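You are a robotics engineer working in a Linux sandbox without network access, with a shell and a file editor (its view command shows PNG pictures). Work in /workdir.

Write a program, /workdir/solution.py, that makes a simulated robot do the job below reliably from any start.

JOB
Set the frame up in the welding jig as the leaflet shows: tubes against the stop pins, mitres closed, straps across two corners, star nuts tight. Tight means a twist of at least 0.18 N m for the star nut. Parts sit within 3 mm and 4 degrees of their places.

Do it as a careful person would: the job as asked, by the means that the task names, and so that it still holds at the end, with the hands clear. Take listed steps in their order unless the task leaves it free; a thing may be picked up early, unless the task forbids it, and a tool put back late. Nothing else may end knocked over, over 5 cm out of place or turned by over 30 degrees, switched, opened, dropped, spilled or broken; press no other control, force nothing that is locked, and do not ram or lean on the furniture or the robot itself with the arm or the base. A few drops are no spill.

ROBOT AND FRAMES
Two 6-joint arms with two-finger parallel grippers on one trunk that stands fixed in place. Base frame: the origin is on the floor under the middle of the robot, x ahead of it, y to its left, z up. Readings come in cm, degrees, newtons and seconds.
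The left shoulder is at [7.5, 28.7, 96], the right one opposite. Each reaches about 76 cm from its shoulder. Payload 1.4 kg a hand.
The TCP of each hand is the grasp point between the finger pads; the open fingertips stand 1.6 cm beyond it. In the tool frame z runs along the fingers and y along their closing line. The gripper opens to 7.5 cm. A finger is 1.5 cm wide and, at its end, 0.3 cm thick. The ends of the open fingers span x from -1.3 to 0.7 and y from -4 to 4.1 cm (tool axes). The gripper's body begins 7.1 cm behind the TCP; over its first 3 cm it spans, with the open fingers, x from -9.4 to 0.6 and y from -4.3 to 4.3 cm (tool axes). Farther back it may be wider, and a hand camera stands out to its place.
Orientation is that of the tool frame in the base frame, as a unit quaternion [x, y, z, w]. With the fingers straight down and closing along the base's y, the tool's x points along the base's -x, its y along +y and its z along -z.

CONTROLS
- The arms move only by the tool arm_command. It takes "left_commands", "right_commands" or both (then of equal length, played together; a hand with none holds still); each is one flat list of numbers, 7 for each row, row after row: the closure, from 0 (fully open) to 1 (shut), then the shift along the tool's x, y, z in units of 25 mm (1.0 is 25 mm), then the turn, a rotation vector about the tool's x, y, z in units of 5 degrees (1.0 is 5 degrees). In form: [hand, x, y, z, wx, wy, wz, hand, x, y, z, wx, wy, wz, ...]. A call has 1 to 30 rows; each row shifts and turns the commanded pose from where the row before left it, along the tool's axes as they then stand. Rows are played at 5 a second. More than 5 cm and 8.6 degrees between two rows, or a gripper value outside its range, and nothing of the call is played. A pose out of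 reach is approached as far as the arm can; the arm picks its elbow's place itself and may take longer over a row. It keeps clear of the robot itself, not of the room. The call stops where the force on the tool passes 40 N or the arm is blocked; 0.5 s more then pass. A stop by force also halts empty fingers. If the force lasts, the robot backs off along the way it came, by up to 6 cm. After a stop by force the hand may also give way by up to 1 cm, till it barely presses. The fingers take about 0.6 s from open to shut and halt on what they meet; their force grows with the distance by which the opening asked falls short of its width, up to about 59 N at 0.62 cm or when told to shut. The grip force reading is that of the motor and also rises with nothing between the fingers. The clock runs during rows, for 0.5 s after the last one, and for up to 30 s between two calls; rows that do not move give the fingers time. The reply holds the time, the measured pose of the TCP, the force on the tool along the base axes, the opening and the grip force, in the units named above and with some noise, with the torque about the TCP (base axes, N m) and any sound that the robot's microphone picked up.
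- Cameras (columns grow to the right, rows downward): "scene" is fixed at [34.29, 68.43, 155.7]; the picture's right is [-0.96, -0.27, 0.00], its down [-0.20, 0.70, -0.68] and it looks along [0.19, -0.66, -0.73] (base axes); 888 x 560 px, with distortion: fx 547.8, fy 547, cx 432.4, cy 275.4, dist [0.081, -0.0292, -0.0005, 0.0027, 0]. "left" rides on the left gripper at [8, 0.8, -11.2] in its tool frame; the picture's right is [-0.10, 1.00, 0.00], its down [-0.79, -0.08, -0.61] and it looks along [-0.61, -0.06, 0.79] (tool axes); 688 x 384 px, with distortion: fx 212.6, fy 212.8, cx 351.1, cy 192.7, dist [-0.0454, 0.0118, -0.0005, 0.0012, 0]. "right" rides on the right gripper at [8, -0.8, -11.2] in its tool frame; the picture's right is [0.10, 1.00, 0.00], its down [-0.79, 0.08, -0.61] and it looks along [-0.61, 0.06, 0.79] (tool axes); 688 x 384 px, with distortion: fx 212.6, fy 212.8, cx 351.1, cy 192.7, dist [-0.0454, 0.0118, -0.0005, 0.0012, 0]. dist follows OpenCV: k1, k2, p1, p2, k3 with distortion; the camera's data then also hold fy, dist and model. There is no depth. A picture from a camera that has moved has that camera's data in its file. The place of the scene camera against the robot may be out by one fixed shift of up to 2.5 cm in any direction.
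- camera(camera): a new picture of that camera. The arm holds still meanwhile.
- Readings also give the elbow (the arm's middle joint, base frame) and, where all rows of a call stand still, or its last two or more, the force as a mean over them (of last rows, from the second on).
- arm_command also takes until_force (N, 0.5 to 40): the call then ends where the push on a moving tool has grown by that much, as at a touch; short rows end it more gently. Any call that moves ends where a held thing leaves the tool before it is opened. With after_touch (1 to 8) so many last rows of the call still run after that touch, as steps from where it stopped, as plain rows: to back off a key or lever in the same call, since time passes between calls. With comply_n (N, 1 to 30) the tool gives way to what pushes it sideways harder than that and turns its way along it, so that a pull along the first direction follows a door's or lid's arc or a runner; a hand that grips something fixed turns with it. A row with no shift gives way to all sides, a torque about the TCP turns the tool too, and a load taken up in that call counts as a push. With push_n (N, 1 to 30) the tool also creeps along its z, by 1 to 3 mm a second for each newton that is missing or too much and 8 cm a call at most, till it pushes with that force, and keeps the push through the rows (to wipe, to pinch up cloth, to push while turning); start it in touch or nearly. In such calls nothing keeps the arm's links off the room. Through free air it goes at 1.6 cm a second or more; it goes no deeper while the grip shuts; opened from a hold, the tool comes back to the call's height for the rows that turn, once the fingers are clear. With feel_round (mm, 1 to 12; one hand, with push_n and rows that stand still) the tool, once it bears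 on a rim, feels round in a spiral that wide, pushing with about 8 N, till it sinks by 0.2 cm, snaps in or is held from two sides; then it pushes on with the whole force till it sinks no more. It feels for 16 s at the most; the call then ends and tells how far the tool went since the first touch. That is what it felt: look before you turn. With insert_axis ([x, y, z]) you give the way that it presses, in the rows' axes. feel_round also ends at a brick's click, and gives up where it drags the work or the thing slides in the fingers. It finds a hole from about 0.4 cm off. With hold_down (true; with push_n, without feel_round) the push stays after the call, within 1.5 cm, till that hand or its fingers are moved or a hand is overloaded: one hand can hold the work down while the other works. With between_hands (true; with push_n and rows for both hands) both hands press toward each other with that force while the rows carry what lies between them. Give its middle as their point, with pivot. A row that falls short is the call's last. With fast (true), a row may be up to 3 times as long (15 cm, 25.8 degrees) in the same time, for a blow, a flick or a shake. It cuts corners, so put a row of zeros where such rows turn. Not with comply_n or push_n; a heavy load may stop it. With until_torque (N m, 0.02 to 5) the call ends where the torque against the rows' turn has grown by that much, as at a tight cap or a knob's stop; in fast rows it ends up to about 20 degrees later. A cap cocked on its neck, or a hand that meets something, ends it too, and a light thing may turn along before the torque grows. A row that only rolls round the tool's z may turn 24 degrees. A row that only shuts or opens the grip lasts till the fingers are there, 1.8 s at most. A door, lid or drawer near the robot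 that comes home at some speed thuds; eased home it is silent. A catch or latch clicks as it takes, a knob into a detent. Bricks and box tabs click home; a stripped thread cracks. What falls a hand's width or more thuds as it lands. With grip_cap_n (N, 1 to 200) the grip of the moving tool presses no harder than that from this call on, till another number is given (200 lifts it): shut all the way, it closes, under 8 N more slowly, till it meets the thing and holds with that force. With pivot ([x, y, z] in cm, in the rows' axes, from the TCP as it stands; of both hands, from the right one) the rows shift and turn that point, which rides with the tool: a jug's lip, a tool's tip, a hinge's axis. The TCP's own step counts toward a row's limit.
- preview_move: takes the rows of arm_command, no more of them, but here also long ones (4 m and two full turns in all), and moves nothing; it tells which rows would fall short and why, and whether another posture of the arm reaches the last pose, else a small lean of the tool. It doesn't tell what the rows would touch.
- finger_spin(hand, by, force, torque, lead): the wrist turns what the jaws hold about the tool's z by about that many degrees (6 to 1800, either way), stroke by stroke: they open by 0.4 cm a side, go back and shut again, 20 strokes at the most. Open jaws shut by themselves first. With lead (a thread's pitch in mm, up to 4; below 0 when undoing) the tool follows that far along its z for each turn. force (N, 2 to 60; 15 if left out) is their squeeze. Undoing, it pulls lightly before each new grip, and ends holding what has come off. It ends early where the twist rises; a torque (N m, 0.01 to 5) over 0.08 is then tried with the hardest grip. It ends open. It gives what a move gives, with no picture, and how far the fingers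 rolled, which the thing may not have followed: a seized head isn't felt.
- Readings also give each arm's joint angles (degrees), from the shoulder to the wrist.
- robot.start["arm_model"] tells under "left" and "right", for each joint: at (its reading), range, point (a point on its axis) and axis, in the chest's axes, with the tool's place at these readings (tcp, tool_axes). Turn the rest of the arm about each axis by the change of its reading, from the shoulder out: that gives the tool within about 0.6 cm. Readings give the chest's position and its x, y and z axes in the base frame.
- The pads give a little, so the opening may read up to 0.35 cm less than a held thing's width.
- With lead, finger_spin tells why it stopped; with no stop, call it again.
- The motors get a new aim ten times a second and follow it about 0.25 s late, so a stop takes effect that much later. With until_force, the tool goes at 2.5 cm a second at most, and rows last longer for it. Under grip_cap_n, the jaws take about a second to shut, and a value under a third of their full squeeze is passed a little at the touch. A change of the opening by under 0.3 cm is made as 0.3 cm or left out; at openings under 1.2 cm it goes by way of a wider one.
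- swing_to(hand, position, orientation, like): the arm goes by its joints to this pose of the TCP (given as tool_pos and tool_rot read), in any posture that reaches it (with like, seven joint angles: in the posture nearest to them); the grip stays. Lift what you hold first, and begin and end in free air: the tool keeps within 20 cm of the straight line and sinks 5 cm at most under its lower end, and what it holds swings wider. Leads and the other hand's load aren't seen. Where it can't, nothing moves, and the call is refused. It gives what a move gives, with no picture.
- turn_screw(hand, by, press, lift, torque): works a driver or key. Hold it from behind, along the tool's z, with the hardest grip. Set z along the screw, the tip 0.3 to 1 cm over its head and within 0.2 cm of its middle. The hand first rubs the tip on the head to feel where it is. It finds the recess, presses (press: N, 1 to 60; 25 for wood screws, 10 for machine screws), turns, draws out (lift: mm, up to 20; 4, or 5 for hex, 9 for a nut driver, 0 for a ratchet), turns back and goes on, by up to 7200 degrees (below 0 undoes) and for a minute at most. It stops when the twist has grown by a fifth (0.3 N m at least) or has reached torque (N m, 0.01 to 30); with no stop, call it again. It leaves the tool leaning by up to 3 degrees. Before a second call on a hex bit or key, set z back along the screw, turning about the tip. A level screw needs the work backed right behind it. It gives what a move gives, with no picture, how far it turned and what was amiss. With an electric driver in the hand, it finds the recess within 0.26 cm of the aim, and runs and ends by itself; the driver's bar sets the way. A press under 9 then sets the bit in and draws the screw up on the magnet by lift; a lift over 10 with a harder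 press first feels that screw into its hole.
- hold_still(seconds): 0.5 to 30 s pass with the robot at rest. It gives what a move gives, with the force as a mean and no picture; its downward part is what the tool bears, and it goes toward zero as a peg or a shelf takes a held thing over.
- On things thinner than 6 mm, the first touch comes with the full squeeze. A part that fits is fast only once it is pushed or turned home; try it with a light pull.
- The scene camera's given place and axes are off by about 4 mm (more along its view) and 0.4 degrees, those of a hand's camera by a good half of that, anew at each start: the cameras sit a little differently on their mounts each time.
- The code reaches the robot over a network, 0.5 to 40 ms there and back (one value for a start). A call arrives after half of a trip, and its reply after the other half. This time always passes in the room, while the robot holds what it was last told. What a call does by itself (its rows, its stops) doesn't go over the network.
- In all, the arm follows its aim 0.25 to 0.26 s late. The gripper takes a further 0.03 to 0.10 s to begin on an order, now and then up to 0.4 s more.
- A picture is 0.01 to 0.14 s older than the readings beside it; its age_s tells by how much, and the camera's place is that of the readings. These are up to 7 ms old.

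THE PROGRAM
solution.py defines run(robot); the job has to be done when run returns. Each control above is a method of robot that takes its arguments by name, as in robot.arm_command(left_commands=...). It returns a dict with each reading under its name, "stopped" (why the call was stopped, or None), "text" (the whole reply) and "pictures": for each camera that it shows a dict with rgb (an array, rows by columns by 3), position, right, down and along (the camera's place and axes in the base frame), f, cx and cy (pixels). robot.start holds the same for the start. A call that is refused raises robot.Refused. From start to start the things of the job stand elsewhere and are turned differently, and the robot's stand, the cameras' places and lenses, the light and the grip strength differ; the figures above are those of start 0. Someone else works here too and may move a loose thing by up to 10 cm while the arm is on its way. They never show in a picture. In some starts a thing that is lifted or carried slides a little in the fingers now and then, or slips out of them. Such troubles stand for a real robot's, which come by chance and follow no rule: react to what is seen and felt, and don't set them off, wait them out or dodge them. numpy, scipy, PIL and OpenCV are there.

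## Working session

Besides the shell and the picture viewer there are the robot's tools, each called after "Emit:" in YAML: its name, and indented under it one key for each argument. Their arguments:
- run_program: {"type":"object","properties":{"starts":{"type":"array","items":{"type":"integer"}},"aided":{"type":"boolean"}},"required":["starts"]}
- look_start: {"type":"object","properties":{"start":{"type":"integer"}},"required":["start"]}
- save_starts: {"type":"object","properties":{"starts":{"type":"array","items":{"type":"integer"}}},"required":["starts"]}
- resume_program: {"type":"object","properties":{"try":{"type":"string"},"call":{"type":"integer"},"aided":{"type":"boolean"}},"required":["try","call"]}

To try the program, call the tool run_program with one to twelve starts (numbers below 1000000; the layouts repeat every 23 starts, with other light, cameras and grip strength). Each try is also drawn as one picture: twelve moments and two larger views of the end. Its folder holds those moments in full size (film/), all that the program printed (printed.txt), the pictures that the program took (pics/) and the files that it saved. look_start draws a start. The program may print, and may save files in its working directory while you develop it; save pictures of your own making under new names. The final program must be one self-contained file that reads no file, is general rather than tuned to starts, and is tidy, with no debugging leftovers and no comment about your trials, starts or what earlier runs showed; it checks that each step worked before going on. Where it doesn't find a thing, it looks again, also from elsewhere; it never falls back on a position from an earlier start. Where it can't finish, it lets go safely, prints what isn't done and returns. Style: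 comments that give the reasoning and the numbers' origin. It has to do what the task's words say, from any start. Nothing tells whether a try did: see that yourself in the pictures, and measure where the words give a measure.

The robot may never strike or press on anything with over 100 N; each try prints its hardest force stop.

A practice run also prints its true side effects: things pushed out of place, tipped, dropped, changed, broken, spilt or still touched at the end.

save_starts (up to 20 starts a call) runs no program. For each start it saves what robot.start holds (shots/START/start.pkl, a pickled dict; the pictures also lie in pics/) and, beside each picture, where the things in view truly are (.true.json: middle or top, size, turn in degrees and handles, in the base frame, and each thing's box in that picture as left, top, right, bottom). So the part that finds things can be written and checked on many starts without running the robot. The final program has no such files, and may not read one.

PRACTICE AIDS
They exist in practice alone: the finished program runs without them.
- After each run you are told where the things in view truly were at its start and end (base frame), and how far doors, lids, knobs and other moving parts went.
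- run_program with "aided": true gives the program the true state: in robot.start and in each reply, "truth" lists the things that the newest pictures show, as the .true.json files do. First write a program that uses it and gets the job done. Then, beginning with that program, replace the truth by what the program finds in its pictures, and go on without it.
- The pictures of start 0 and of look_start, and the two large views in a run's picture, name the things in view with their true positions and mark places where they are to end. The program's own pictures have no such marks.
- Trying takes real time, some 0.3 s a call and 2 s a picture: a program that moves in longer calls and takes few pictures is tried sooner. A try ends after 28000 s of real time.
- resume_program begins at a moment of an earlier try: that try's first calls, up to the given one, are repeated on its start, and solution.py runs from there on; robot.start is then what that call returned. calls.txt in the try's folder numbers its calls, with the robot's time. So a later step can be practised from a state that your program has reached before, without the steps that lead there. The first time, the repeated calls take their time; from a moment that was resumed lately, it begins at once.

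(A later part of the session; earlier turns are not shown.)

```bash
cd /workdir; cat src/40_plan.py src/50_bench.py
```

```text
# ---------------------------------------------------------------- planning

class Relief:
    """The heights of all that stands on the bench, to tell how much room a point has.

    A hand that clears these heights also comes and goes freely from straight above.
    """
    STEP, REACH = 0.2, np.array([50, 90])
    MARGINS = np.array([0, 0.2, 0.4, 0.6, 1.0, 1.4, 2.2])

    def __init__(self, parts, backdrop):
        height = backdrop.copy()
        solids = [apply(part.T, prism.corners) for part in parts for prism in part.kind.prisms]
        for corners in sorted(solids, key=lambda corners: corners[:, 2].max()):
            outline = cv2.convexHull(self.cells(corners)[:, ::-1].copy())
            cv2.fillConvexPoly(height, outline, float(corners[:, 2].max()))
        sizes = 2 * np.rint(self.MARGINS / self.STEP).astype(int) + 1
        self.heights = np.stack([cv2.dilate(height, cv2.getStructuringElement(cv2.MORPH_ELLIPSE, (size, size)))
                                 for size in sizes], -1)

    @classmethod
    def cells(cls, points):
        return np.rint(np.clip(points[..., :2] + cls.REACH, 0, 2 * cls.REACH) / cls.STEP).astype(np.int32)

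    def under(self, points):
        """The heights at the points, and the greatest ones within each margin of them."""
        cells = self.cells(points)
        return self.heights[cells[..., 0], cells[..., 1]]

    def room(self, points):
        """How far sideways the worst of the points is from anything higher; below 0 if inside it."""
        return np.r_[-0.2, self.MARGINS][(points[..., 2, None] > self.under(points)).all(-2).sum(-1)]

    def bears(self, points, level):
        """Whether the ground is at this level under all the points, with nothing higher within 1 cm."""
        return (abs(self.under(points)[..., [0, 4]] - level) < 0.01).all((-1, -2))


PAD = np.array([-0.1, 0, 0.9])      # the point between the pads that goes to a thing's middle
HOVER = 3.5                         # lifts a pin out of its hole and a strap off its stud

# The fingers close across the thing's y, at (x, 0, z).  They may pitch about that line (above 0
# with the camera low), tilt sideways, and stay so much shallower than they could go.
Grip = namedtuple("Grip", "width pitch tilt x z shallow cost", defaults=(0,) * 6)


class Grips:
    """The ways to hold a kind of thing; the fingertips stay spare cm over its underside.

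    A flat thing rolls in a tilted grip till it is square to the pads, and is then held shallowly.
    One that has fallen over is put down as far round as the hand can lean, and topples the rest.
    """

    def __init__(self, kind, spare, ways, period=None):
        ends = (0, 180) if kind.period == 360 else (0,)
        self.width, pitch, tilt, x, z, shallow, self.cost, end = np.array([(*way, end) for way in ways for end in ends]).T
        self.middle, self.spare = np.c_[x, 0 * x, z], spare
        self.alike = pose(turn(2, np.arange(0, 360, period or kind.period)))
        self.rolls = (tilt != 0) & (abs(tilt) < 45)
        self.topples = (np.maximum(abs(pitch), abs(tilt)) > 60) & (kind is not PIN)

        def poses(pitch, tilt):
            R = turn(0, tilt) @ turn(1, 180 - pitch)
            return pose(turn(2, end)) @ pose(R, self.middle - R @ PAD)

        leaning = np.where(self.topples, (np.clip(pitch, -60, 45), np.clip(tilt, -60, 60)), (pitch, tilt * ~self.rolls))
        self.taking, self.holding = (poses(pitch, tilt), shallow), (poses(*leaning), shallow + 0.5 * self.rolls)

    def tools(self, part, taking=True):
        """The tool's poses for every grip and like turn of a part, and how far the ground raised each."""
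        poses, shallow = self.taking if taking else self.holding
        T = part.T @ self.alike @ poses[:, None]
        lowest = [apply(part.T, prism.corners)[:, 2].min() for prism in part.kind.prisms]
        floor = max(lowest[0] + self.spare, min(lowest) + 0.15)
        tips = apply(T, box((FINGER[0, 1], FINGER_FRONT), 0, FINGERTIP))[..., 2].min(-1)
        raised = np.maximum(floor - tips + abs(T[..., 2, 1]) * (self.width[:, None] / 2 + 0.6), 0)
        return shifted(T, (raised + shallow[:, None])[..., None] * UP), raised


def tilted(width, places, tilts=(9, 18, 26, 33)):
    """Grips that only serve to fetch a far thing nearer, or at 90 degrees to roll a tube back."""
    return [Grip(width, pitch, side * tilt, x, cost=(wrap(tilt, 90) / 25) ** 2) for pitch in PITCHES
            for tilt in tilts for side in (-1, 1) for x in places]


PITCHES = range(-30, 60, 10)
GRIPS = {
    # A far pin is held at the top of its head, which lifts the camera; a lying one may be held by its ends.
    PIN: Grips(PIN, 0.3, [Grip(2.48, pitch) for pitch in range(-135, 136, 5)]
               + [Grip(2.48, pitch, shallow=0.6, cost=0.5) for pitch in range(-60, 61, 5)]
               + [Grip(2.48, pitch, z=1.1, cost=0.9) for pitch in np.arange(45, 66, 2.5)]
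               + [Grip(4.4, tilt=tilt, z=-1, cost=0.4) for tilt in (-90, 90)]),
    # Held 4 cm off its middle, a long tube shows the camera one of its ends.
    LONG: Grips(LONG, 0.35, [Grip(2, pitch, x=x, cost=abs(x + 4) / 15) for pitch in PITCHES
                             for x in (2, -1, -2.5, -4, -6)] + tilted(2, (4, 0, -4, -7)) + tilted(2, (4, 0, -4), [90])),
    # The finger has to pass between two stop pins, so the short tube's grips lie close together.
    SHORT: Grips(SHORT, 0.35, [Grip(2, pitch, x=x, shallow=shallow, cost=shallow / 4 + abs(x) / 20) for pitch in PITCHES
                               for x in (-2, -1, -0.6, -0.3, 0, 0.3, 0.6, 1, 2) for shallow in (0, 0.55)]
                 + tilted(2, (-3, 0, 3)) + tilted(2, (-2, 0, 2), [90])),
    STRAP: Grips(STRAP, 0.15, [Grip(2.15, pitch, x=x, cost=abs(x) / 10) for pitch in PITCHES
                               for x in (-3.5, -2.5, -1.2, 0, 1.2, 2.5, 3.5)] + tilted(2.15, (-3, 0, 3), (9, 18))),
    # The pads bridge the star's notches, so it is gripped like a disc.
    NUT: Grips(NUT, -0.3, [Grip(NUT_WIDTH, pitch) for pitch in range(-45, 60, 5)]
               + [Grip(NUT_WIDTH, side * pitch, cost=pitch / 25) for pitch in range(75, 136, 15) for side in (-1, 1)], period=6),
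}


class Stop:
    """A pose at which a part rests on its way, with the cost of each arm's grips on it there."""

    def __init__(self, arms, part, mishaps, first=False, last=False):
        self.part, self.grips, self.first, self.room = part, GRIPS[part.kind], first, None
        tools, raised = self.grips.tools(part, first)
        lean = np.degrees(np.arccos(np.clip(-tools[..., 2, 2], -1, 1)))
        # Raised any farther, the fingertips would not get past the middle of a pin or the edge of a tube.
        possible = raised < ((0.8 if first else 0.45) if part.kind is PIN else 1.1 if first else np.inf)
        possible &= (lean < 66) & ~((self.grips.rolls | self.grips.topples) & last)[:, None]
        self.cost = np.full((len(arms),) + lean.shape, np.inf, np.float32)
        T = tools[possible]
        for cost, arm in zip(self.cost, arms):
            play = np.minimum(arm.play(T), arm.play(shifted(T, HOVER * UP)) + 1)
            cost[possible] = np.where(play > 2, 0.6 * ramp(-play, -9, -2) ** 2, np.inf)
        self.cost += 0.3 * (lean / 45) ** 2 + self.grips.cost[:, None] / 2 + 3 * np.maximum(raised - 0.3, 0)
        for arm, T in mishaps:          # what has failed here is shunned, and so is all within 25 degrees of it
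            if norm(T[:3, 3] - part.place) < 8:
                alike = (tools[..., :3, :3] * T[:3, :3]).sum((-1, -2)) > 1 + 2 * np.cos(25 * DEG)
                self.cost[arms.index(arm)] += 0.7 * alike

    @property
    def tools(self):
        """Worked out anew when asked for, as a thousand stops' poses would fill the memory."""
        return self.grips.tools(self.part, self.first)[0]

    def measure(self, relief):
        """Adds the cost of tight room, for fingers that stand 3 mm off the part."""
        self.room = np.full(self.cost.shape[1:], -0.2)
        for width in np.unique(self.grips.width):
            chosen = np.isfinite(self.cost).any(0) & (self.grips.width == width)[:, None]
            self.room[chosen] = [relief.room(apply(T, points)) for points in [hand_points(width + 0.6)] for T in self.tools[chosen]]
        self.cost += np.interp(self.room, (-0.2, 0, 0.2, 0.4, 0.6, 1.0), (1e6, 1.5, 0.7, 0.35, 0.15, 0))

    def opening(self, grip, like):
        """How wide the fingers open here: from 3 mm to 8 mm off the part, as the room allows."""
        return self.grips.width[grip] + np.clip(0.3 + self.room[grip, like], 0.6, 1.6)


def cheapest_legs(stops, goals):
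    """The cheapest way from the first stop to one of the next few: (cost, [(from, arm, grip, to)]).

    Every leg costs 1 besides its grip's cost at both ends; four legs are the most.
    """
    cost = np.array([stop.cost.min(-1).ravel() for stop in stops])
    ahead = np.full(len(stops), np.inf)
    ahead[1:1 + goals] = 0
    grip, then = np.zeros(len(stops), int), np.zeros(len(stops), int)
    for _ in range(4):
        putting = cost + ahead[:, None]
        putting[0] = np.inf
        taking = 1 + cost + putting.min(0)
        better = taking.min(1) < ahead
        ahead[better], grip[better] = taking.min(1)[better], taking.argmin(1)[better]
        then[better] = putting.argmin(0)[grip[better]]
    legs, at = [], 0
    while 0 < ahead[at] < 1e5:
        legs.append((stops[at], *divmod(grip[at], stops[0].cost.shape[1]), stops[then[at]]))
        at = then[at]
    return ahead[0], legs


def plan_legs(arms, part, goals, rests, relief, mishaps):
    """The legs that bring a part to one of the goals, by way of some of the rests if need be."""
    stops = [Stop(arms, part, mishaps, first=True)] + [Stop(arms, Part(part.kind, T), mishaps, last=True) for T in goals]
    for detours in (False, True):
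        if detours:
            stops += [Stop(arms, Part(part.kind, T), mishaps) for T in rests()]
        # Room is slow to measure, so that is done only for the stops of the best way so far.
        while True:
            cost, legs = cheapest_legs(stops, len(goals))
            unmeasured = {stop for leg in legs for stop in (leg[0], leg[3]) if stop.room is None}
            if not unmeasured:
                break
            for stop in unmeasured:
                stop.measure(relief)
        if cost < 2.2:          # no detour can be cheaper than this
            break
    return cost, legs


def resting_places(kind, relief, bench):
    """Poses at which a part can be put down for a new grip: bench holds the spots to choose from."""
    if kind is PIN:
        turns = pose(turn(2, np.arange(0, 360, 30)) @ turn(1, 90), 1.24 * UP)
        places = [flat(*hole + 1.2 * UP) for hole in HOLES if relief.room(hole[None] + 0.1 * UP) > 2]
    else:
        turns, places = pose(turn(2, np.arange(0, kind.period, 30)), -kind.bottom * UP), []
    for spot in bench:
        level = relief.under(spot)[0]
        T = shifted(turns, spot + level * UP)
        # On the plate a lying pin would roll into a hole.
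        if level == 0 or (abs(level - PLATE_TOP) < 0.01 and kind is not PIN):
            places += list(T[relief.bears(apply(T, kind.points), level)])
    return places
# ---------------------------------------------------------------- keeping track of the bench

CLEARANCE = 2.0      # what hand and load keep over things on their way; the arm strays 1 cm at most


class Bench:
    """Both arms, and what they have seen on the bench."""

    def __init__(self, robot):
        self.arms = [Arm(robot, side) for side in ("left", "right")]
        self.parts = []                     # the loose things that rest somewhere, as last seen
        self.likely = []                    # where else they may be, as (kind, pose, prior)
        self.dropped = set()                # the kinds of which one may have fallen
        self.backdrop = np.zeros(grid((0, 0), Relief.REACH, 0, Relief.STEP).shape[:2], np.float32)
        self.area = np.array([(-24.0, -58.0), (32.0, 64.0)])        # the arms' reach, till the bench's edges are seen
        self.busy = None                    # the arm that is over the bench
        self.chance = np.random.default_rng(0)

    def others(self, part=None):
        return JIG + [other for other in self.parts if other is not part]

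    def forget(self, part):
        self.parts.remove(part)
        self.likely.append((part.kind, part.T, RESTING))

    def relief(self, without=None):
        """The bench as it is now.  Its outer 3 cm count as sunken, so that nothing is put there."""
        points = grid((0, 0), Relief.REACH, 0, Relief.STEP)[..., :2]
        sunken = ((points < self.area[0] + 3) | (points > self.area[1] - 3)).any(-1) & (self.backdrop == 0)
        return Relief(self.others(without), self.backdrop - np.float32(0.05) * sunken)

    def spots(self, step, z=0.0, inset=0.0):
        """A field of points over the bench."""
        return grid(self.area.mean(0), np.ptp(self.area, axis=0) / 2 - inset, z, step).reshape(-1, 3)

    # ---- getting about

    @staticmethod
    def waiting(arm):
        """Drawn in, raised and swivelled away from the other arm and the jig."""
        return np.array([65.0 * arm.sign, 10, 85, 75, 0, 0])

    def park(self):
        if self.busy:
            self.travel(self.busy, self.waiting(self.busy))
            self.busy = None

    @staticmethod
    def headroom(arm, q, relief):
        """How far hand and load are over all within 2 cm of them, at any array of readings q.

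        An empty hand may be searching, so it reckons with things as tall as the studs anywhere.
        """
        points = hand_points(max(arm.opening, arm.asked))[::3]
        if arm.load:
            points = np.vstack([points, apply(arm.load.T, arm.load.kind.points)])
        points = apply(arm.tool(q), points)
        return (points[..., 2] - np.maximum(relief.under(points)[..., -1], 0 if arm.load else STUD_TOP)).min(-1)

    @staticmethod
    def raised(way, rises):
        """Readings with the hand so much higher, by shoulder and elbow; past 9 cm it also draws back."""
        back = 0.7 * np.maximum(rises - 9, 0)[:, None] * turn(2, way[:, 0])[..., 0]
        goals, joints = forward(way)[:, :3, 3] + rises[:, None] * UP - back, np.eye(6)[1:3]
        for _ in range(4):
            miss, J = slopes(lambda s: forward(way + s @ joints)[:, :3, 3] - goals, 2)
            across = J.swapaxes(1, 2)
            steps = np.linalg.solve(across @ J + 1e-3 * np.eye(2), across @ miss[..., None])[..., 0]
            way = np.clip(way - steps @ joints, JOINT_LOW + 1, JOINT_HIGH - 1)
        return way

    def travel(self, arm, q, opening=None):
        """Takes the hand to the readings q, no higher than need be, so that a load has not far to fall."""
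        if not joint_room(q) > 0.2:
            raise Trouble(f"the {arm.side} arm cannot reach there")
        if self.busy is not arm:
            self.park()
            self.busy = arm
        # Stations lie about 2 cm apart (a degree moves the camera or a tube's end by 0.2 cm);
        # the way climbs and sinks by 1 cm at most from one to the next.
        step = gap(forward(arm.q), forward(q))
        count = int((norm(step[:3]) + 0.2 * norm(step[3:])) / 2) + 2
        way, relief = np.linspace(arm.q, q, count), self.relief()
        needs = rises = np.zeros(count)
        apart = abs(np.arange(count) - np.arange(count)[:, None])
        for _ in range(20):
            stations = self.raised(way, rises)
            lack = np.clip(CLEARANCE - self.headroom(arm, stations, relief), 0, 2)
            if lack.max() < 0.1:
                break
            needs = np.where(lack > 0, rises + lack, needs)
            rises = (needs - np.maximum(apart - 1, 0)).max(1)
        arm.sweep(*stations, q, opening=opening)

    # ---- looking

    def look(self, arm):
        """A picture, with its pose and the arm's model corrected by the holes that it shows."""
        view = arm.picture()
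        things = self.others()[1:] + ([Part(arm.load.kind, arm.tool() @ arm.load.T)] if arm.load else [])
        rims = (HOLES[:, None] + HOLE_RADIUS * circle(6)).reshape(-1, 3)
        arm.learn(view, HOLES[in_sight(view, rims, things).reshape(-1, 6).mean(1) > 0.8])
        if arm.wood is None:
            arm.wood = wood_hue(view)
        view.tints = tint_maps(view, arm.wood)
        return view

    def look_at(self, arm, points, had, enough):
        """Takes the picture that adds most to the detail in which the points have been seen.

        had holds that detail and is brought up to date; beyond enough nothing counts as a gain.
        """
        count = 2500
        yaw, lean, roll, distance = self.chance.uniform((-40, 0, -110, 8), (40, 50, 110, 32), (count, 4)).T
        aims = points[self.chance.integers(len(points), size=count)] + self.chance.normal(0, 3, (count, 3)) * (1, 1, 0)
        outward = heading((aims - arm.base[:3, 3]).T)
        R = pointing(outward + roll, lean, outward + yaw)
        T = pose(R, aims - R[..., 2] * distance[:, None])
        T = T[(arm.play(T) > 4) & (T[:, 2, 3] < 32)]
        T = T[self.headroom(arm, arm.joints(T), self.relief()) > CLEARANCE]
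        if not len(T):
            return None

        def shown(cameras, points):
            seen = arm.field.sample(arm.field.free, arm.field.project(apply(inverse(cameras), points), pose()))
            return seen * detail(cameras[:, None, :3, 3], points)

        cameras = T @ arm.lens()
        gain = np.maximum(np.minimum(shown(cameras, points), enough) - had, 0).sum(1)
        gain *= 1 + np.minimum(shown(cameras, HOLES).sum(1) / 50, 1)       # holes in sight fix the pose
        self.travel(arm, arm.joints(T[gain.argmax()]), FULL_OPENING)
        view = self.look(arm)
        np.maximum(had, shown(view.T[None], points)[0], out=had)
        return view

    def find_jig(self, arm):
        """Looks along the bench till the plate is found, then at its holes from several sides."""
        for x, y in ((46, 12), (46, 27), (46, -3), (56, 12), (38, 12), (46, 42), (46, -18)):
            outward = heading((x, y) - arm.mount[:2, 3])
            R = pointing(outward, np.arange(0, 60, 3), outward)
            T = pose(R, (x, y, TABLE_HEIGHT) - R @ (0, 0, 28))
            q = arm.joints(T[(joint_room(arm.joints(T)) > 4).argmax()])
            self.park() if self.busy is not arm else None
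            self.busy = arm
            arm.sweep(q)
            if arm.anchor(arm.picture()):
                return [self.look(arm)] + [self.look_at(arm, HOLES, had, 9) for had in [np.zeros(len(HOLES))] * 2]
        raise Trouble("the jig's plate was not found")

    def find_bounds(self, views):
        """Finds the bench's near and left edge and the leaflet, by what is broad and not wooden."""
        points = grid((0, 0), Relief.REACH, 0, Relief.STEP)
        x, y, pale = points[:, 0, 0], points[0, :, 1], from_above(views, "grey", points, [])
        self.area[0, 0] = x[(np.median(pale[:, abs(y) < 45], 1) > 0.7) & (x < -13)].max(initial=self.area[0, 0])
        self.area[1, 1] = y[(np.median(pale[abs(x) < 20], 0) > 0.7) & (y > 45)].min(initial=self.area[1, 1])
        # The leaflet stands behind the plate, is 27 cm high and leans back by 20 degrees.
        pale *= np.outer(x > PLATE_HALF[0] + 5, abs(y) < 35)
        broad = ndimage.maximum_filter(ndimage.uniform_filter(pale, 27) > 0.65, 21)
        self.backdrop = np.minimum(np.maximum.accumulate(broad).cumsum(0) * Relief.STEP * 2.7, 27).astype(np.float32)

    def missing(self):
        return [kind for kind in (HOLDER, LONG, SHORT, STRAP, NUT, PIN)
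                for _ in range(kind.count - sum(part.kind is kind for part in self.parts))]

    def pick_out(self, views, middle, reach, caution=0.0):
        """Adds the missing things that the views show."""
        for kind in dict.fromkeys(self.missing()):
            while kind in self.missing():
                others = self.others()
                guesses = (pin_guesses(views, others, middle, reach) if kind is PIN else
                           flat_guesses(views, kind, others, middle, reach, kind in self.dropped))
                # The leaflet's foot and its drawings look much like parts.
                guesses = [guess for guess in guesses if not self.backdrop[tuple(Relief.cells(guess[0][:3, 3]))]]
                part = seek(views, kind, others, guesses + [guess[1:] for guess in self.likely if guess[0] is kind], caution)
                if part is None:
                    break
                print("   found", kind.name, part.place, part.T[:3, 2], round(part.fit, 2))  #DBG
                self.parts.append(part)

    def review(self, views):
        """Measures anew the things that the views show well, and forgets those that are gone."""
        for part in list(self.parts):
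            sharp = [view for view in finest(views, part.place) if detail(view.T[:3, 3], part.place) > 5]
            seen = sharp and fit_either_way(sharp, part, self.others(part))
            if seen and seen.seen > len(part.kind.prisms[0].outline):
                print("   review", part.kind.name, part.place, gap(part.T, seen.T), round(seen.fit, 2), seen.seen)  #DBG
                if is_there(seen):
                    part.T = seen.T
                else:
                    self.forget(part)

    def look_over(self, points, count, enough):
        """So many pictures of the points, each point by the arm whose shoulder is nearer."""
        nearer = np.argmin([norm(points - arm.base[:3, 3]) for arm in self.arms], 0)
        views = []
        for arm in sorted(self.arms, key=lambda arm: arm is not self.busy):
            own = points[nearer == self.arms.index(arm)]
            had = np.zeros(len(own))
            views += [self.look_at(arm, own, had, enough) for _ in range(round(count * len(own) / len(points)))]
        return [view for view in views if view]

    def search(self, place):
        """Looks round a place, then farther and farther, till nothing is missing."""
        spots, views = self.spots(2, 1.5, 2), []
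        for reach, count, caution in ((13, 3, 0.15), (13, 3, 0.1), (26, 6, 0.05), (130, 14, 0)):
            near = spots[norm(spots[:, :2] - place[:2]) < reach]
            if len(near):
                views += self.look_over(near, count, 7)
                self.review(views)
                if reach > 13:          # what does not lie flat near by may have been knocked anywhere
                    self.dropped |= set(self.missing())
                self.pick_out(views, (near.max(0) + near.min(0))[:2] / 2, np.ptp(near, axis=0)[:2] / 2 + 12, caution)
                if not self.missing():
                    return

    def survey(self):
        """Finds the jig with both arms, and all that lies on the bench."""
        views = []
        for arm in self.arms:
            arm.swing(self.waiting(arm))
        for arm in self.arms:
            views += self.find_jig(arm)
            self.find_bounds(views)
            points = self.spots(3, 1.5, 2)
            points = points[(arm.sign * points[:, 1] > 10) & (abs(points[:, 1]) < 52)]
            had = np.zeros(len(points))
            views += [self.look_at(arm, points, had, 5) for _ in range(5)]
        self.find_bounds(views)
        self.pick_out(views, (5, 0), (27, 58))
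        if self.missing():
            self.pick_out(views + self.look_over(self.spots(3, 1.5, 2), 12, 7), (5, 0), (27, 58))
```

```bash
cd /workdir; cat src/60_hands.py
```

```text
# ---------------------------------------------------------------- taking and putting

# Where to try for a hole next: the aim itself a few times, as each try lands about 1 mm
# off at random, then rings round it.
PECKS = np.vstack([np.zeros((3, 3)), 0.12 * circle(6), np.zeros((1, 3)), 0.24 * circle(8)])
# The aim leads a sliding part by so much at most, which presses with some 2 N.
PUSH = np.array([0.7, 0.7, 0.5, 0, 0, 2.0])


def from_under_plate(part):
    """The plate stands on feet.  This shift takes what is lower than its top 6 mm clear of its edge."""
    points = apply(part.T, part.kind.points)
    if points[:, 2].min() < PLATE_TOP - 1 and not in_plate(part.T):
        points = points[points[:, 2] < PLATE_TOP - 1]
        for shift in np.linspace(0, 4, 21)[:, None, None] * circle(8):
            clear = (abs(points + shift[:, None])[..., :2] - PLATE_HALF).max(-1).min(-1)
            if clear.max() > 0.6:
                return shift[clear.argmax()]
    return np.zeros(3)


def in_plate(T):
    """Whether a pin with this pose stands in one of the plate's holes."""
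    return T[2, 2] > 0.9 and over_plate(T[:3, 3])


def dropped_onto(T, goal):
    """The pose that a flat thing takes when it is let go at T over its goal."""
    return flat(*T[:2, 3], goal[2, 3], heading(T[:3, 0]))


def offset(part, goal):
    """How far the worst corner of a part is from its place at the goal; a round part may be turned."""
    if part.kind in (PIN, NUT):
        return norm(apply(part.T, (0 * UP, UP)) - apply(goal, (0 * UP, UP))).max()
    corners = part.kind.prisms[0].corners
    return norm(apply(part.T, corners) - apply(goal @ GRIPS[part.kind].alike, corners)).max(-1).min()


class Hands(Bench):
    """Takes parts up and puts them down."""

    def sight(self, arm, part):
        """Looks at a part that the hand hovers over; returns it as the hand has to go for it."""
        view = self.look(arm)
        seen = fit_either_way([view], part, self.others(part))
        print("   sight", part.kind.name, gap(part.T, seen.T), round(seen.apparent[2, 3] - seen.T[2, 3], 2), round(seen.share, 2), round(seen.worst, 2), seen.seen)  #DBG
        if not is_there(seen):
            self.forget(part)
            raise Trouble(f"the {part.kind.name} is not where it should be")
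        before, part.T = part.T, seen.T
        if before[:3, 2] @ seen.T[:3, 2] < 0:
            raise Trouble(f"the {part.kind.name} is the other way round")
        return Part(part.kind, seen.apparent)

    def check_hold(self, arm):
        if abs(arm.opening - arm.load.width) > 0.45:
            raise Trouble(f"the fingers stand {arm.opening} cm apart, which does not fit a {arm.load.kind.name}")

    def inspect(self, arm):
        """Measures how the load sits in the fingers."""
        view, load = self.look(arm), arm.load
        self.check_hold(arm)
        view.doubt, axes = np.zeros((6, 6)), view.tool[:3, :3]
        # One picture tells little of depth and tilt, so these stay near how it was gripped.  Only
        # a flat thing shows well enough how it has sagged about the closing line.
        gripped = Part(load.kind, view.tool @ load.gripped)
        prior = freedom((0.1, 0.03, load.depth_doubt), (0.4, 0.6 if load.kind in (PIN, NUT) else 2, 0.4), axes,
                        apply(view.tool, PAD) - gripped.place)
        seen = fit_part([view], gripped, [], prior, (4, 2.5, 2) if load.kind in (PIN, NUT) else (7, 4, 2.5, 2))
        print("   inspect", gap(load.gripped, inverse(view.tool) @ seen.T), round(seen.share, 2), round(seen.worst, 2), seen.seen, arm.opening)  #DBG
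        load.T = inverse(view.tool) @ seen.T

    def grasp(self, arm, part, seen, grip, like):
        """Comes down on a part that has just been sighted and shuts the fingers on it."""
        grips = GRIPS[part.kind]
        T = grips.tools(seen)[0][grip, like]
        arm.settle(shifted(T, HOVER * UP), 0.2)
        arm.glide(T, 5)
        arm.settle(T, 0.15, tries=3)
        print("   at grip", gap(T, arm.tool()))  #DBG
        if arm.tool()[2, 3] - T[2, 3] > 0.5:
            raise Trouble(f"the fingers do not get down beside the {part.kind.name}")
        if abs(T[2, 1]) > 0.2:          # tilted fingers go deepest if the lower one slides on the ground
            arm.glide(shifted(T, -0.5 * UP), 3, free=False)
        arm.grip(0)
        print("   gripped", gap(T, arm.tool()), arm.opening, arm.reply[arm.side + "_gripper_force"])  #DBG
        self.forget(part)
        held = inverse(arm.tool()) @ seen.T
        if grips.rolls[grip]:           # it rolls about the top edge that the upper finger has caught
            held = shifted(held @ pose(turn(0, np.degrees(np.arctan(held[1, 2] / held[1, 1])))), abs(T[2, 1]) * UP)
        held[1, 3] -= apply(held, grips.middle[grip] * UP)[1]
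        load = arm.load = Part(part.kind, held)
        load.gripped, load.width, load.lifted = held, grips.width[grip], False
        load.depth_doubt = 0.25 if abs(T[2, 1]) > 0.1 else 0.07
        self.check_hold(arm)

    def lift(self, arm):
        T = arm.tool()
        away = from_under_plate(Part(arm.load.kind, T @ arm.load.T))
        if away.any():
            T = shifted(T, away + 0.15 * UP)
            arm.glide(T, 3)
            arm.settle(T, 0.2, tries=3)
        T = shifted(T, HOVER * UP)
        arm.glide(T, 5, free=False)
        print("   lifted", gap(T, arm.tool()))  #DBG
        if T[2, 3] - arm.tool()[2, 3] > 1.8:
            raise Trouble(f"the {arm.load.kind.name} is caught")
        arm.load.lifted = True
        self.inspect(arm)

    def bring(self, arm, goal, aside=0):
        """Carries the load to just over a goal."""
        self.travel(arm, arm.joints(arm.holding(goal, HOVER * UP + aside)))
        self.inspect(arm)

    def enter(self, arm, goal, depth):
        """Joins a pin and its hole, or a hole and its stud, which meet depth over the goal.

        A push of 9 mm beyond the touch is only 3 N, yet its friction keeps the soft arm from
        sliding sideways.  So it lifts again and tries beside.
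        """
        mouth = apply(arm.load.T, arm.load.kind.bottom * UP)
        for tried, aside in enumerate(PECKS):
            arm.settle(arm.holding(goal, (depth + 0.35) * UP + aside), 0.07, mouth)
            state(arm, goal, "above")  #DBG
            arm.glide(arm.holding(goal, (depth - 0.9) * UP + aside), 4, free=False)
            state(arm, goal, "peck")  #DBG
            if looked := arm.over(goal) < depth - 0.4:
                arm.glide(arm.holding(goal, -0.3 * UP), 4, free=False)
                state(arm, goal, "seat")  #DBG
                # The motors' readings miss how the arm bends under the push; the plate's holes show it.
                self.look(arm)
                state(arm, goal, "seen")  #DBG
                if arm.over(goal) < depth - 0.7:        # from there it drops the rest by itself
                    arm.load.lifted = False
                    return
            arm.glide(arm.holding(goal, (depth + 0.6) * UP + aside), 4, free=False)
            if looked or tried % 3 == 1:
                self.inspect(arm)
        raise Trouble(f"the {arm.load.kind.name} does not go in")

    def lower(self, arm, goal, aside=0):
        """Brings the load down past its neighbours till it rests."""
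        arm.settle(arm.holding(goal, aside + 2.6 * UP), 0.12)
        arm.glide(arm.holding(goal, aside + 0.4 * UP), 4)
        state(arm, goal, "low")  #DBG
        for beyond in (0.3, 0.9):
            arm.glide(arm.holding(goal, aside - beyond * UP), 4, free=False)
            state(arm, goal, "seat")  #DBG
            if arm.over(goal) < 0.2:
                break
        if arm.over(goal) > 0.7:        # the lowest thing that it could have met is 1 cm high
            raise Trouble(f"the {arm.load.kind.name} does not come to rest where it should")
        arm.load.lifted = False

    def slide_home(self, arm, goal):
        """Slides the resting load onto the goal, by what the camera shows of it and of the holes.

        Friction holds it back against the soft arm, so the aim moves on while a miss remains.
        """
        ahead, kind = np.zeros(6), arm.load.kind
        for looks in range(5):
            view = self.look(arm)
            held = view.tool @ arm.load.T
            # Pushed against its neighbours, it may have risen; otherwise the plate tells its height best.
            likely = held if arm.over(goal) > 0.15 else dropped_onto(held, goal)
            seen = fit_part([view], Part(kind, likely), self.others(), freedom((0.12, 0.12, 0.07), (0.3, 0.3, 0.7)))
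            print("   slide", gap(goal, held), gap(goal, seen.T), round(seen.fit, 2), seen.seen, ahead)  #DBG
            arm.load.T = inverse(view.tool) @ nudged(held, gap(likely, seen.T) * (1, 1, 0, 0, 0, 1))
            for pushes in range(4):
                held = arm.tool() @ arm.load.T
                if offset(Part(kind, dropped_onto(held, goal)), goal) < 0.1 + 0.02 * looks and arm.over(goal) < 0.3:
                    if not pushes:
                        return
                    break
                if pushes or looks:
                    ahead = np.clip(ahead + 0.7 * gap(held, goal), -PUSH, PUSH * (1, 1, 0, 1, 1, 1))
                arm.glide(arm.holding(nudged(goal, ahead), -0.1 * UP), 3, free=False)

    def let_go(self, arm, opening):
        """Takes the spring out of the arm, opens the fingers and rises."""
        arm.load = None
        arm.follow([arm.q], free=False)
        arm.grip(opening)
        T = arm.tool()
        if abs(T[2, 1]) > 0.7:          # the lower finger is under the part
            arm.glide(shifted(T, -2.5 * T[:3, 2]), 4)
        self.rise(arm)

    def rise(self, arm):
        """Straight up by the hover's height, or as much of it as the joints allow."""
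        ways = shifted(np.array([arm.tool()] * 8), np.linspace(0, HOVER, 8)[:, None] * UP)
        arm.glide(ways[np.cumprod(joint_room(arm.joints(ways[1:])) > 0.5).sum()], 5)

    def release(self, arm, goal, opening):
        """Lets go of the load at its goal and measures where it lies."""
        held = arm.tool() @ arm.load.T
        part = Part(arm.load.kind, pose(goal[:3, :3], (*held[:2, 3], goal[2, 3])))
        self.let_go(arm, opening)
        self.parts.append(part)
        self.sight(arm, part)

    def topple(self, arm, T, level, opening):
        """Sets the load down on its edge with the tool turned as at T, and looks how it has fallen."""
        goal = T @ arm.load.T
        goal[2, 3] += level + 0.1 - apply(goal, arm.load.kind.points)[:, 2].min()
        self.bring(arm, goal)
        self.lower(arm, goal)
        self.dropped.add(arm.load.kind)
        self.let_go(arm, opening)
        self.search(goal[:3, 3])

    def shove(self, part):
        """Pushes a part that no grip gets at toward the open, with the shut fingertips."""
        points, hand = apply(part.T, part.kind.points), hand_points(0)
        before, after, pushes = self.relief(), self.relief(part), []
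        for _ in range(3000):
            arm, point = self.arms[self.chance.integers(2)], points[self.chance.integers(len(points))]
            way, roll, lean, yaw, length = self.chance.uniform((0, -115, 0, -40, 1.5), (360, 115, 60, 40, 5))
            way, outward = turn(2, way), heading(point - arm.base[:3, 3])
            ahead, aside, _ = ((points - point) @ way).T
            R, met = pointing(outward + roll, lean, outward + yaw), abs(aside) < 0.6
            start = point + (ahead[met].min() - 1.3) * way[:, 0] + (points[met, 2].min() + 0.7 - point[2]) * UP
            shifts = np.linspace(0, length, 4)[:, None] * way[:, 0]
            tools = pose(R, start + shifts * (1 + 1.1 / length) - FINGERTIP * R[:, 2])
            if (arm.play(tools).min() > 2 and before.room(apply(tools[0], hand)) > 0.1
                    and after.room(apply(tools, hand)).min() >= 0):
                heights = after.under(points + shifts[:, None])
                cramped = (heights > points[:, 2, None] + 0.3).mean((1, 2)) + (heights[..., 0] < 0).mean(1)
                # The robot is toward -x; a push through the middle turns the part least.
                pushes.append((cramped[1:].mean() + 0.02 * shifts[-1, 0] + 0.01 * abs(aside.mean()), arm, tools))
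        if not pushes:
            raise Trouble(f"no finger gets at the {part.kind.name}")
        _, arm, tools = min(pushes, key=lambda push: push[0])
        self.travel(arm, arm.joints(shifted(tools[0], HOVER * UP)), 0)
        self.look(arm)
        arm.settle(shifted(tools[0], HOVER * UP), 0.2)
        self.forget(part)
        self.dropped.add(part.kind)
        for T in (tools[0], tools[-1], tools[-2]):
            arm.glide(T, 3, free=False)
        self.rise(arm)
        self.search(tools[-1, :3, 3])

    def lay_down(self, arm):
        """Puts a load that cannot go where it should on the nearest free spot of the bench."""
        load, relief = arm.load, self.relief()
        self.rise(arm)
        R = (arm.tool() @ load.T)[:3, :3]
        # It keeps the side down that is nearest to being so; a pin stands on its shank or lies.
        down = unit(R[2] * (1, 1, 0)) if load.kind is PIN and R[2, 2] < 0.7 else UP
        R = Rotation.align_vectors([UP], [R @ down])[0].as_matrix() @ R
        turns = pose(turn(2, np.arange(0, 360, 20)) @ R, -(load.kind.points @ R.T)[:, 2].min() * UP)
        goals = (pose(p=self.spots(3, 0, 7))[:, None] @ turns).reshape(-1, 4, 4)
        tools, opening = goals @ inverse(load.T), arm.opening + 1.2
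        good = np.flatnonzero(np.minimum(arm.play(tools), arm.play(shifted(tools, HOVER * UP))) > 5)
        for k in good[np.argsort(norm(tools[good] - arm.tool())[:, :3].sum(1))]:
            hand = apply(shifted(tools[k], 0.5 * UP), hand_points(opening))
            if relief.bears(apply(goals[k], load.kind.points), 0) and relief.room(hand) > 0.5:
                self.bring(arm, goals[k])
                self.lower(arm, goals[k])
                return self.release(arm, goals[k], opening)
        raise Trouble(f"there is no spot to put the {load.kind.name} down")

    def empty_hand(self):
        """Puts down what the working hand holds, and takes the hand out of what it was doing."""
        arm = self.busy
        if arm:
            load = arm.load
            if load and load.lifted and arm.grip(0) > 0.5:
                return self.lay_down(arm)
            if load:
                self.dropped.add(load.kind)
            self.let_go(arm, min(max(arm.opening, arm.asked, load.width if load else 0) + 0.8, FULL_OPENING))
```

```bash
cd /workdir; cat src/70_job.py src/90_run.py
```

```text
# ---------------------------------------------------------------- the job

class Place:
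    """Where a part belongs.

    A part with a depth is joined to a hole or stud so high over its pose.  A tube comes down
    aside of its pose, clear of the pins and of the tubes before it, and then slides home.
    """

    def __init__(self, name, kind, T, depth=None, aside=(0, 0, 0)):
        self.name, self.kind, self.T, self.depth, self.aside = name, kind, T, depth, np.array(aside)
        self.corrections, self.tight = 0, False

    def guesses(self):
        """The poses, with their priors, from which a part that is here will be found."""
        if self.kind is not NUT:
            return [(self.T, RESTING)]
        return [(flat(*self.T[:2, 3], z, yaw), ON_STUD) for z in np.linspace(NUT_SEATED, NUT_STARTED, 3) for yaw in (0, 20, 40)]


# A nut slips 9 mm down its stud before the thread takes, and is then six turns off the strap.
NUT_SEATED, NUT_STARTED, THREAD_PITCH = PLATE_TOP + 4.02, PLATE_TOP + 4.78, 0.125
TWIST = 0.35            # N m; as the stop comes late the nut gets about 0.6, well over the 0.18 asked
PATIENCE = 14           # troubles after which the job is given up
STROKE = 170            # degrees that fit into one call


def leaflet_steps():
    """The places to fill, step by step.  The tubes are 2 cm square and the pins' heads 2.5 cm thick."""
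    tube, strap = PLATE_TOP + 1, PLATE_TOP + 2.5
    return [
        [Place(f"stop pin at ({x}, {y})", PIN, flat(x, y, PLATE_TOP + 1.2), 2.0)
         for x, y in ((2.5, 12.5), (-2.5, 12.5), (-7.5, 7.5), (-7.5, -7.5))],
        [Place("left tube", SHORT, flat(0, 10.25, tube), aside=(0, -0.3, 0))],
        [Place("near tube", LONG, flat(-5.25, 0, tube, 90), aside=(0.25, -0.6, 0))],
        [Place("far tube", LONG, flat(5.25, 0, tube, -90), aside=(0.2, -0.3, 0))],
        [Place("right tube", SHORT, flat(0, -10.25, tube, 180), aside=(0, -0.35, 0))],
        [Place(f"{side} strap", STRAP, flat(*stud, strap, 45), 2.7) for side, stud in zip(("left", "right"), STUDS)],
        [Place(f"{side} star nut", NUT, flat(*stud, NUT_STARTED), 0.95) for side, stud in zip(("left", "right"), STUDS)],
    ]


class Job(Hands):
    """Works through the leaflet's steps, always going by what was last seen."""

    def __init__(self, robot):
        super().__init__(robot)
        self.steps = leaflet_steps()
        self.places = sum(self.steps, [])
        self.likely = [(place.kind, *guess) for place in self.places for guess in place.guesses()]
        self.checked = None             # the kind of part before which the jig was last looked over
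        self.troubles = 0
        self.attempt, self.mishaps = None, []       # the arm and the tool's pose being gone for, and those that failed

    def occupant(self, place):
        """The part that is at a place, or so near that it need not be lifted again."""
        for part in self.parts:
            if part.kind is place.kind:
                if offset(part, place.T) < (0.3 if part.kind is PIN else 1.0):
                    return part

    def filled(self, place):
        """Parts are asked to be within 3 mm; half of that is aimed at, with more allowed after each try."""
        part = self.occupant(place)
        if not part or part.kind in (PIN, NUT) or any(nut.tight for nut in self.steps[-1]):
            return bool(part)           # these cannot be shifted, and what is clamped is not forced
        covered = place.kind in TUBES and any(self.occupant(strap) for strap in self.steps[-2])
        return offset(part, place.T) < 0.17 + 0.05 * place.corrections + 0.1 * covered

    # ---- placing

    def fill(self, places):
        """Does the first leg of the cheapest way to fill one of the places."""
        kind, ways = places[0].kind, []
        taken = [self.occupant(place) for place in self.places]
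        if any(self.occupant(place) for place in places):
            places = [place for place in places if self.occupant(place)][:1]
            parts = [self.occupant(places[0])]
        else:
            parts = [part for part in self.parts if part.kind is kind and part not in taken]
            # One that has strayed onto the plate comes first, as it may be in the way of the others.
            parts = [part for part in parts if over_plate(apply(part.T, kind.points)).any()
                     and part.place[2] > 1.3] or parts
        for part in parts:
            relief = self.relief(part)
            ways.append(plan_legs(self.arms, part, [place.T for place in places],
                                  lambda: resting_places(kind, relief, self.spots(6, 0, 5.5)), relief, self.mishaps))
        legs = min(ways, key=lambda way: way[0])[1]
        if legs:
            self.carry(legs[0], next((place for place in places if place.T is legs[0][3].part.T), None))
        elif parts[0] in taken:         # it stays as it is unless that is too far out
            places[0].corrections += 1
        else:
            self.shove(parts[0])
            self.troubles += 1

    def carry(self, leg, place):
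        """Takes a part from one stop to the next, which is a place in the jig or only a rest."""
        start, which, grip, end = leg
        arm, part = self.arms[which], start.part
        taken, put = (stop.cost[which, grip].argmin() for stop in (start, end))
        self.attempt = arm, start.tools[grip, taken]
        self.travel(arm, arm.joints(shifted(start.tools[grip, taken], HOVER * UP)), start.opening(grip, taken))
        seen = self.sight(arm, part)
        lies_near = place and self.occupant(place) is part
        if lies_near:
            if self.filled(place):
                return
            place.corrections += 1
        self.grasp(arm, part, seen, grip, taken)
        T = arm.tool() if lies_near else end.tools[grip, put]
        goals, opening = end.part.T @ end.grips.alike, end.opening(grip, put)
        goal = goals[np.argmax(((T @ arm.load.T)[:3, :3] * goals[:, :3, :3]).sum((1, 2)))]
        if not lies_near:
            self.lift(arm)
            self.attempt = arm, T
            if end.grips.topples[grip]:
                return self.topple(arm, T, goal[2, 3] + part.kind.bottom, opening)
            aside = place.aside if place else 0
            self.bring(arm, goal, aside)
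            depth = place.depth if place else 2.0 * (part.kind is PIN and in_plate(goal))
            self.enter(arm, goal, depth) if depth else self.lower(arm, goal, aside)
        if place and place.kind not in (PIN, NUT):
            self.slide_home(arm, goal)
        self.release(arm, goal, opening)

    # ---- tightening

    def longest_stroke(self, nut):
        """An arm, and the tool's poses 5 degrees apart for its longest clockwise stroke on the seated nut.

        Where upright fingers are out of reach, leaning ones go round the stud's axis.
        """
        grips, relief = GRIPS[NUT], self.relief(nut)
        T = grips.tools(Part(NUT, flat(*nut.place[:2], NUT_SEATED)))[0]
        T = np.tile(T[:, ::-1], (1, 2, 1, 1))
        step, strokes = 720 / T.shape[1], []
        roomy = np.array([relief.room(apply(row, hand_points(NUT_WIDTH + 1.8))) > 0.3 for row in T])
        for arm in self.arms:
            good = roomy & (arm.play(T) > 3) & (arm.play(shifted(T, HOVER * UP)) > 1)
            joined = good[:, 1:] & good[:, :-1] & (abs(np.diff(arm.joints(T), axis=1)).max(-1) < 2.5 * step)
            for poses, row in zip(T, joined):
                for run, in ndimage.find_objects(ndimage.label(row)[0]):
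                    spare = max(run.stop - run.start - int(STROKE / step), 0)
                    first, last = run.start + spare // 2, run.stop - (spare + 1) // 2
                    lean = np.degrees(np.arccos(-poses[0, 2, 2]))
                    strokes.append(((last - first) * step - lean + spare / 10, arm, poses[first], (last - first) * step))
        if not strokes:
            raise Trouble("no hand can turn the nut")
        return max(strokes, key=lambda stroke: stroke[0])[1:]

    def nut_height(self, arm, nut, place):
        """Measures how far a nut on its stud still is over the strap."""
        view = self.look(arm)
        seen = max((fit_part([view], Part(NUT, T), self.others(nut), prior) for T, prior in place.guesses()),
                   key=lambda part: part.share)
        print("   nut", seen.place, round(seen.place[2] - NUT_SEATED, 2), round(seen.share, 2))  #DBG
        if not is_there(seen):
            self.forget(nut)
            raise Trouble("the nut is not on its stud")
        nut.T = seen.T
        return seen.place[2] - NUT_SEATED

    def tighten(self, place):
        """Runs a nut down stroke by stroke till it resists."""
        nut = self.occupant(place)
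        axis = pose(p=(*place.T[:2, 3], 0))
        nut.T[:2, 3] = axis[:2, 3]
        arm, start, arc = self.longest_stroke(nut)
        print("   stroke", arm.side, arc, np.degrees(np.arccos(-start[2, 2])))  #DBG
        opening = NUT_WIDTH + 1.8

        def hand(turned, height):
            return shifted(axis @ pose(turn(2, -turned)) @ inverse(axis) @ start, np.multiply.outer(height, UP))

        self.travel(arm, arm.joints(hand(0, HOVER)), opening)
        height = self.nut_height(arm, nut, place)
        arm.settle(hand(0, HOVER), 0.2)
        arm.glide(hand(0, height), 5)
        ahead, back = arc * eased(int(arc / 6.4) + 1), arc * (1 - eased(int(arc / 6.4) + 1))
        for _ in range(int(9 * 360 / arc)):
            arm.settle(hand(0, height), 0.25, tries=2)
            arm.grip(0)
            if abs(arm.opening - NUT_WIDTH) > 0.45:
                raise Trouble("the fingers do not close on the nut")
            height = max(height - THREAD_PITCH * arc / 360, 0)
            try:
                # The aim sinks 2 mm more than the thread does, which presses lightly for it to take.
                arm.follow(arm.joints(hand(ahead, height - 0.2)), free=False, until_torque=TWIST)
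                turned = arc
            except Stopped as stop:
                turned = wrap(heading(start[:3, 1]) - heading(arm.tool()[:3, 1]))
                print("   ", stop, turned, height)  #DBG
                if self.resists(arm, hand, turned):
                    self.let_go(arm, opening)
                    place.tight = self.nut_height(arm, nut, place) < 0.25
                    if not place.tight:
                        raise Trouble("the nut resists before it is down on the strap")
                    return
            print("   turned", gap(hand(turned, height), arm.tool()), np.array(arm.reply[arm.side + "_ft_torque"]))  #DBG
            arm.grip(opening)
            arm.follow(arm.joints(hand(back[back < turned + 1], height)))
        raise Trouble("the nut does not get tight")

    def resists(self, arm, hand, turned):
        """Whether the gripped nut stands a steady twist, as the motors' torque shows it."""
        height = arm.tool()[2, 3] - hand(turned, 0)[2, 3]
        for ahead in range(3, 16, 2):
            arm.send([arm.joints(hand(turned + ahead, height))] * 4)
            twist = arm.reply[arm.side + "_ft_torque"][2]
            print("   resists", ahead, twist, gap(hand(turned, height), arm.tool()))  #DBG
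            if twist > 0.45:
                return True
        return False

    # ---- the whole

    def check_jig(self):
        """Measures all that is in the jig once more, from three sides."""
        self.review(self.look_over(np.array([place.T[:3, 3] for place in self.places]), 3, 10))

    def advance(self):
        """Does the next thing that is to be done; says whether there was one."""
        for step in self.steps:
            if places := [place for place in step if not self.filled(place)]:
                kind = places[0].kind
                if kind in (STRAP, NUT) and self.checked is not kind:
                    self.checked = kind
                    self.check_jig()
                elif kind in self.missing():
                    self.search(np.zeros(3))
                    if kind in self.missing():
                        raise Trouble(f"a {kind.name} was not found")
                else:
                    self.fill(places)
                return True
        for place in self.steps[-1]:
            if not place.tight:
                self.tighten(place)
                return True
        self.check_jig()
        return False

    def recover(self):
        """Gets the hand empty and clear, then looks what has become of the things near it."""
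        if self.busy:
            place = self.busy.tool()[:3, 3]
            self.empty_hand()
            self.search(place)

    def work(self):
        self.survey()
        upset = False
        for _ in range(80):             # an untroubled job takes 16 to 25 rounds
            try:
                if upset:
                    self.recover()
                    upset = False
                if not self.advance():
                    break
                self.attempt = None
            except Trouble as trouble:
                print("Trouble:", trouble)
                upset, self.troubles = True, self.troubles + 1
                self.mishaps, self.attempt = self.mishaps + [self.attempt] * bool(self.attempt), None
            if self.troubles > PATIENCE:
                break
        self.withdraw()

    def withdraw(self):
        """Leaves the bench with empty hands."""
        for step in (self.empty_hand, self.park):
            try:
                step()
            except Trouble as trouble:
                print("Trouble:", trouble)

    def done(self, place):
        """Whether a place was last seen filled within the 3 mm and 4 degrees that are asked."""
        part = self.occupant(place)
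        if not part or part.kind in (PIN, NUT):
            return bool(part) and (part.kind is PIN or place.tight)
        miss = gap(part.T, place.T)
        return norm(miss[:3]) < 0.3 and abs(wrap(miss[5], 180)) < 4

    def left_undone(self):
        return [place.name for place in self.places if not self.done(place)]


def run(robot):
    job = Job(robot)
    job.work()
    undone = job.left_undone()
    print("Not done: " + ", ".join(undone) if undone else "The frame is set up and both nuts are tight.")
```

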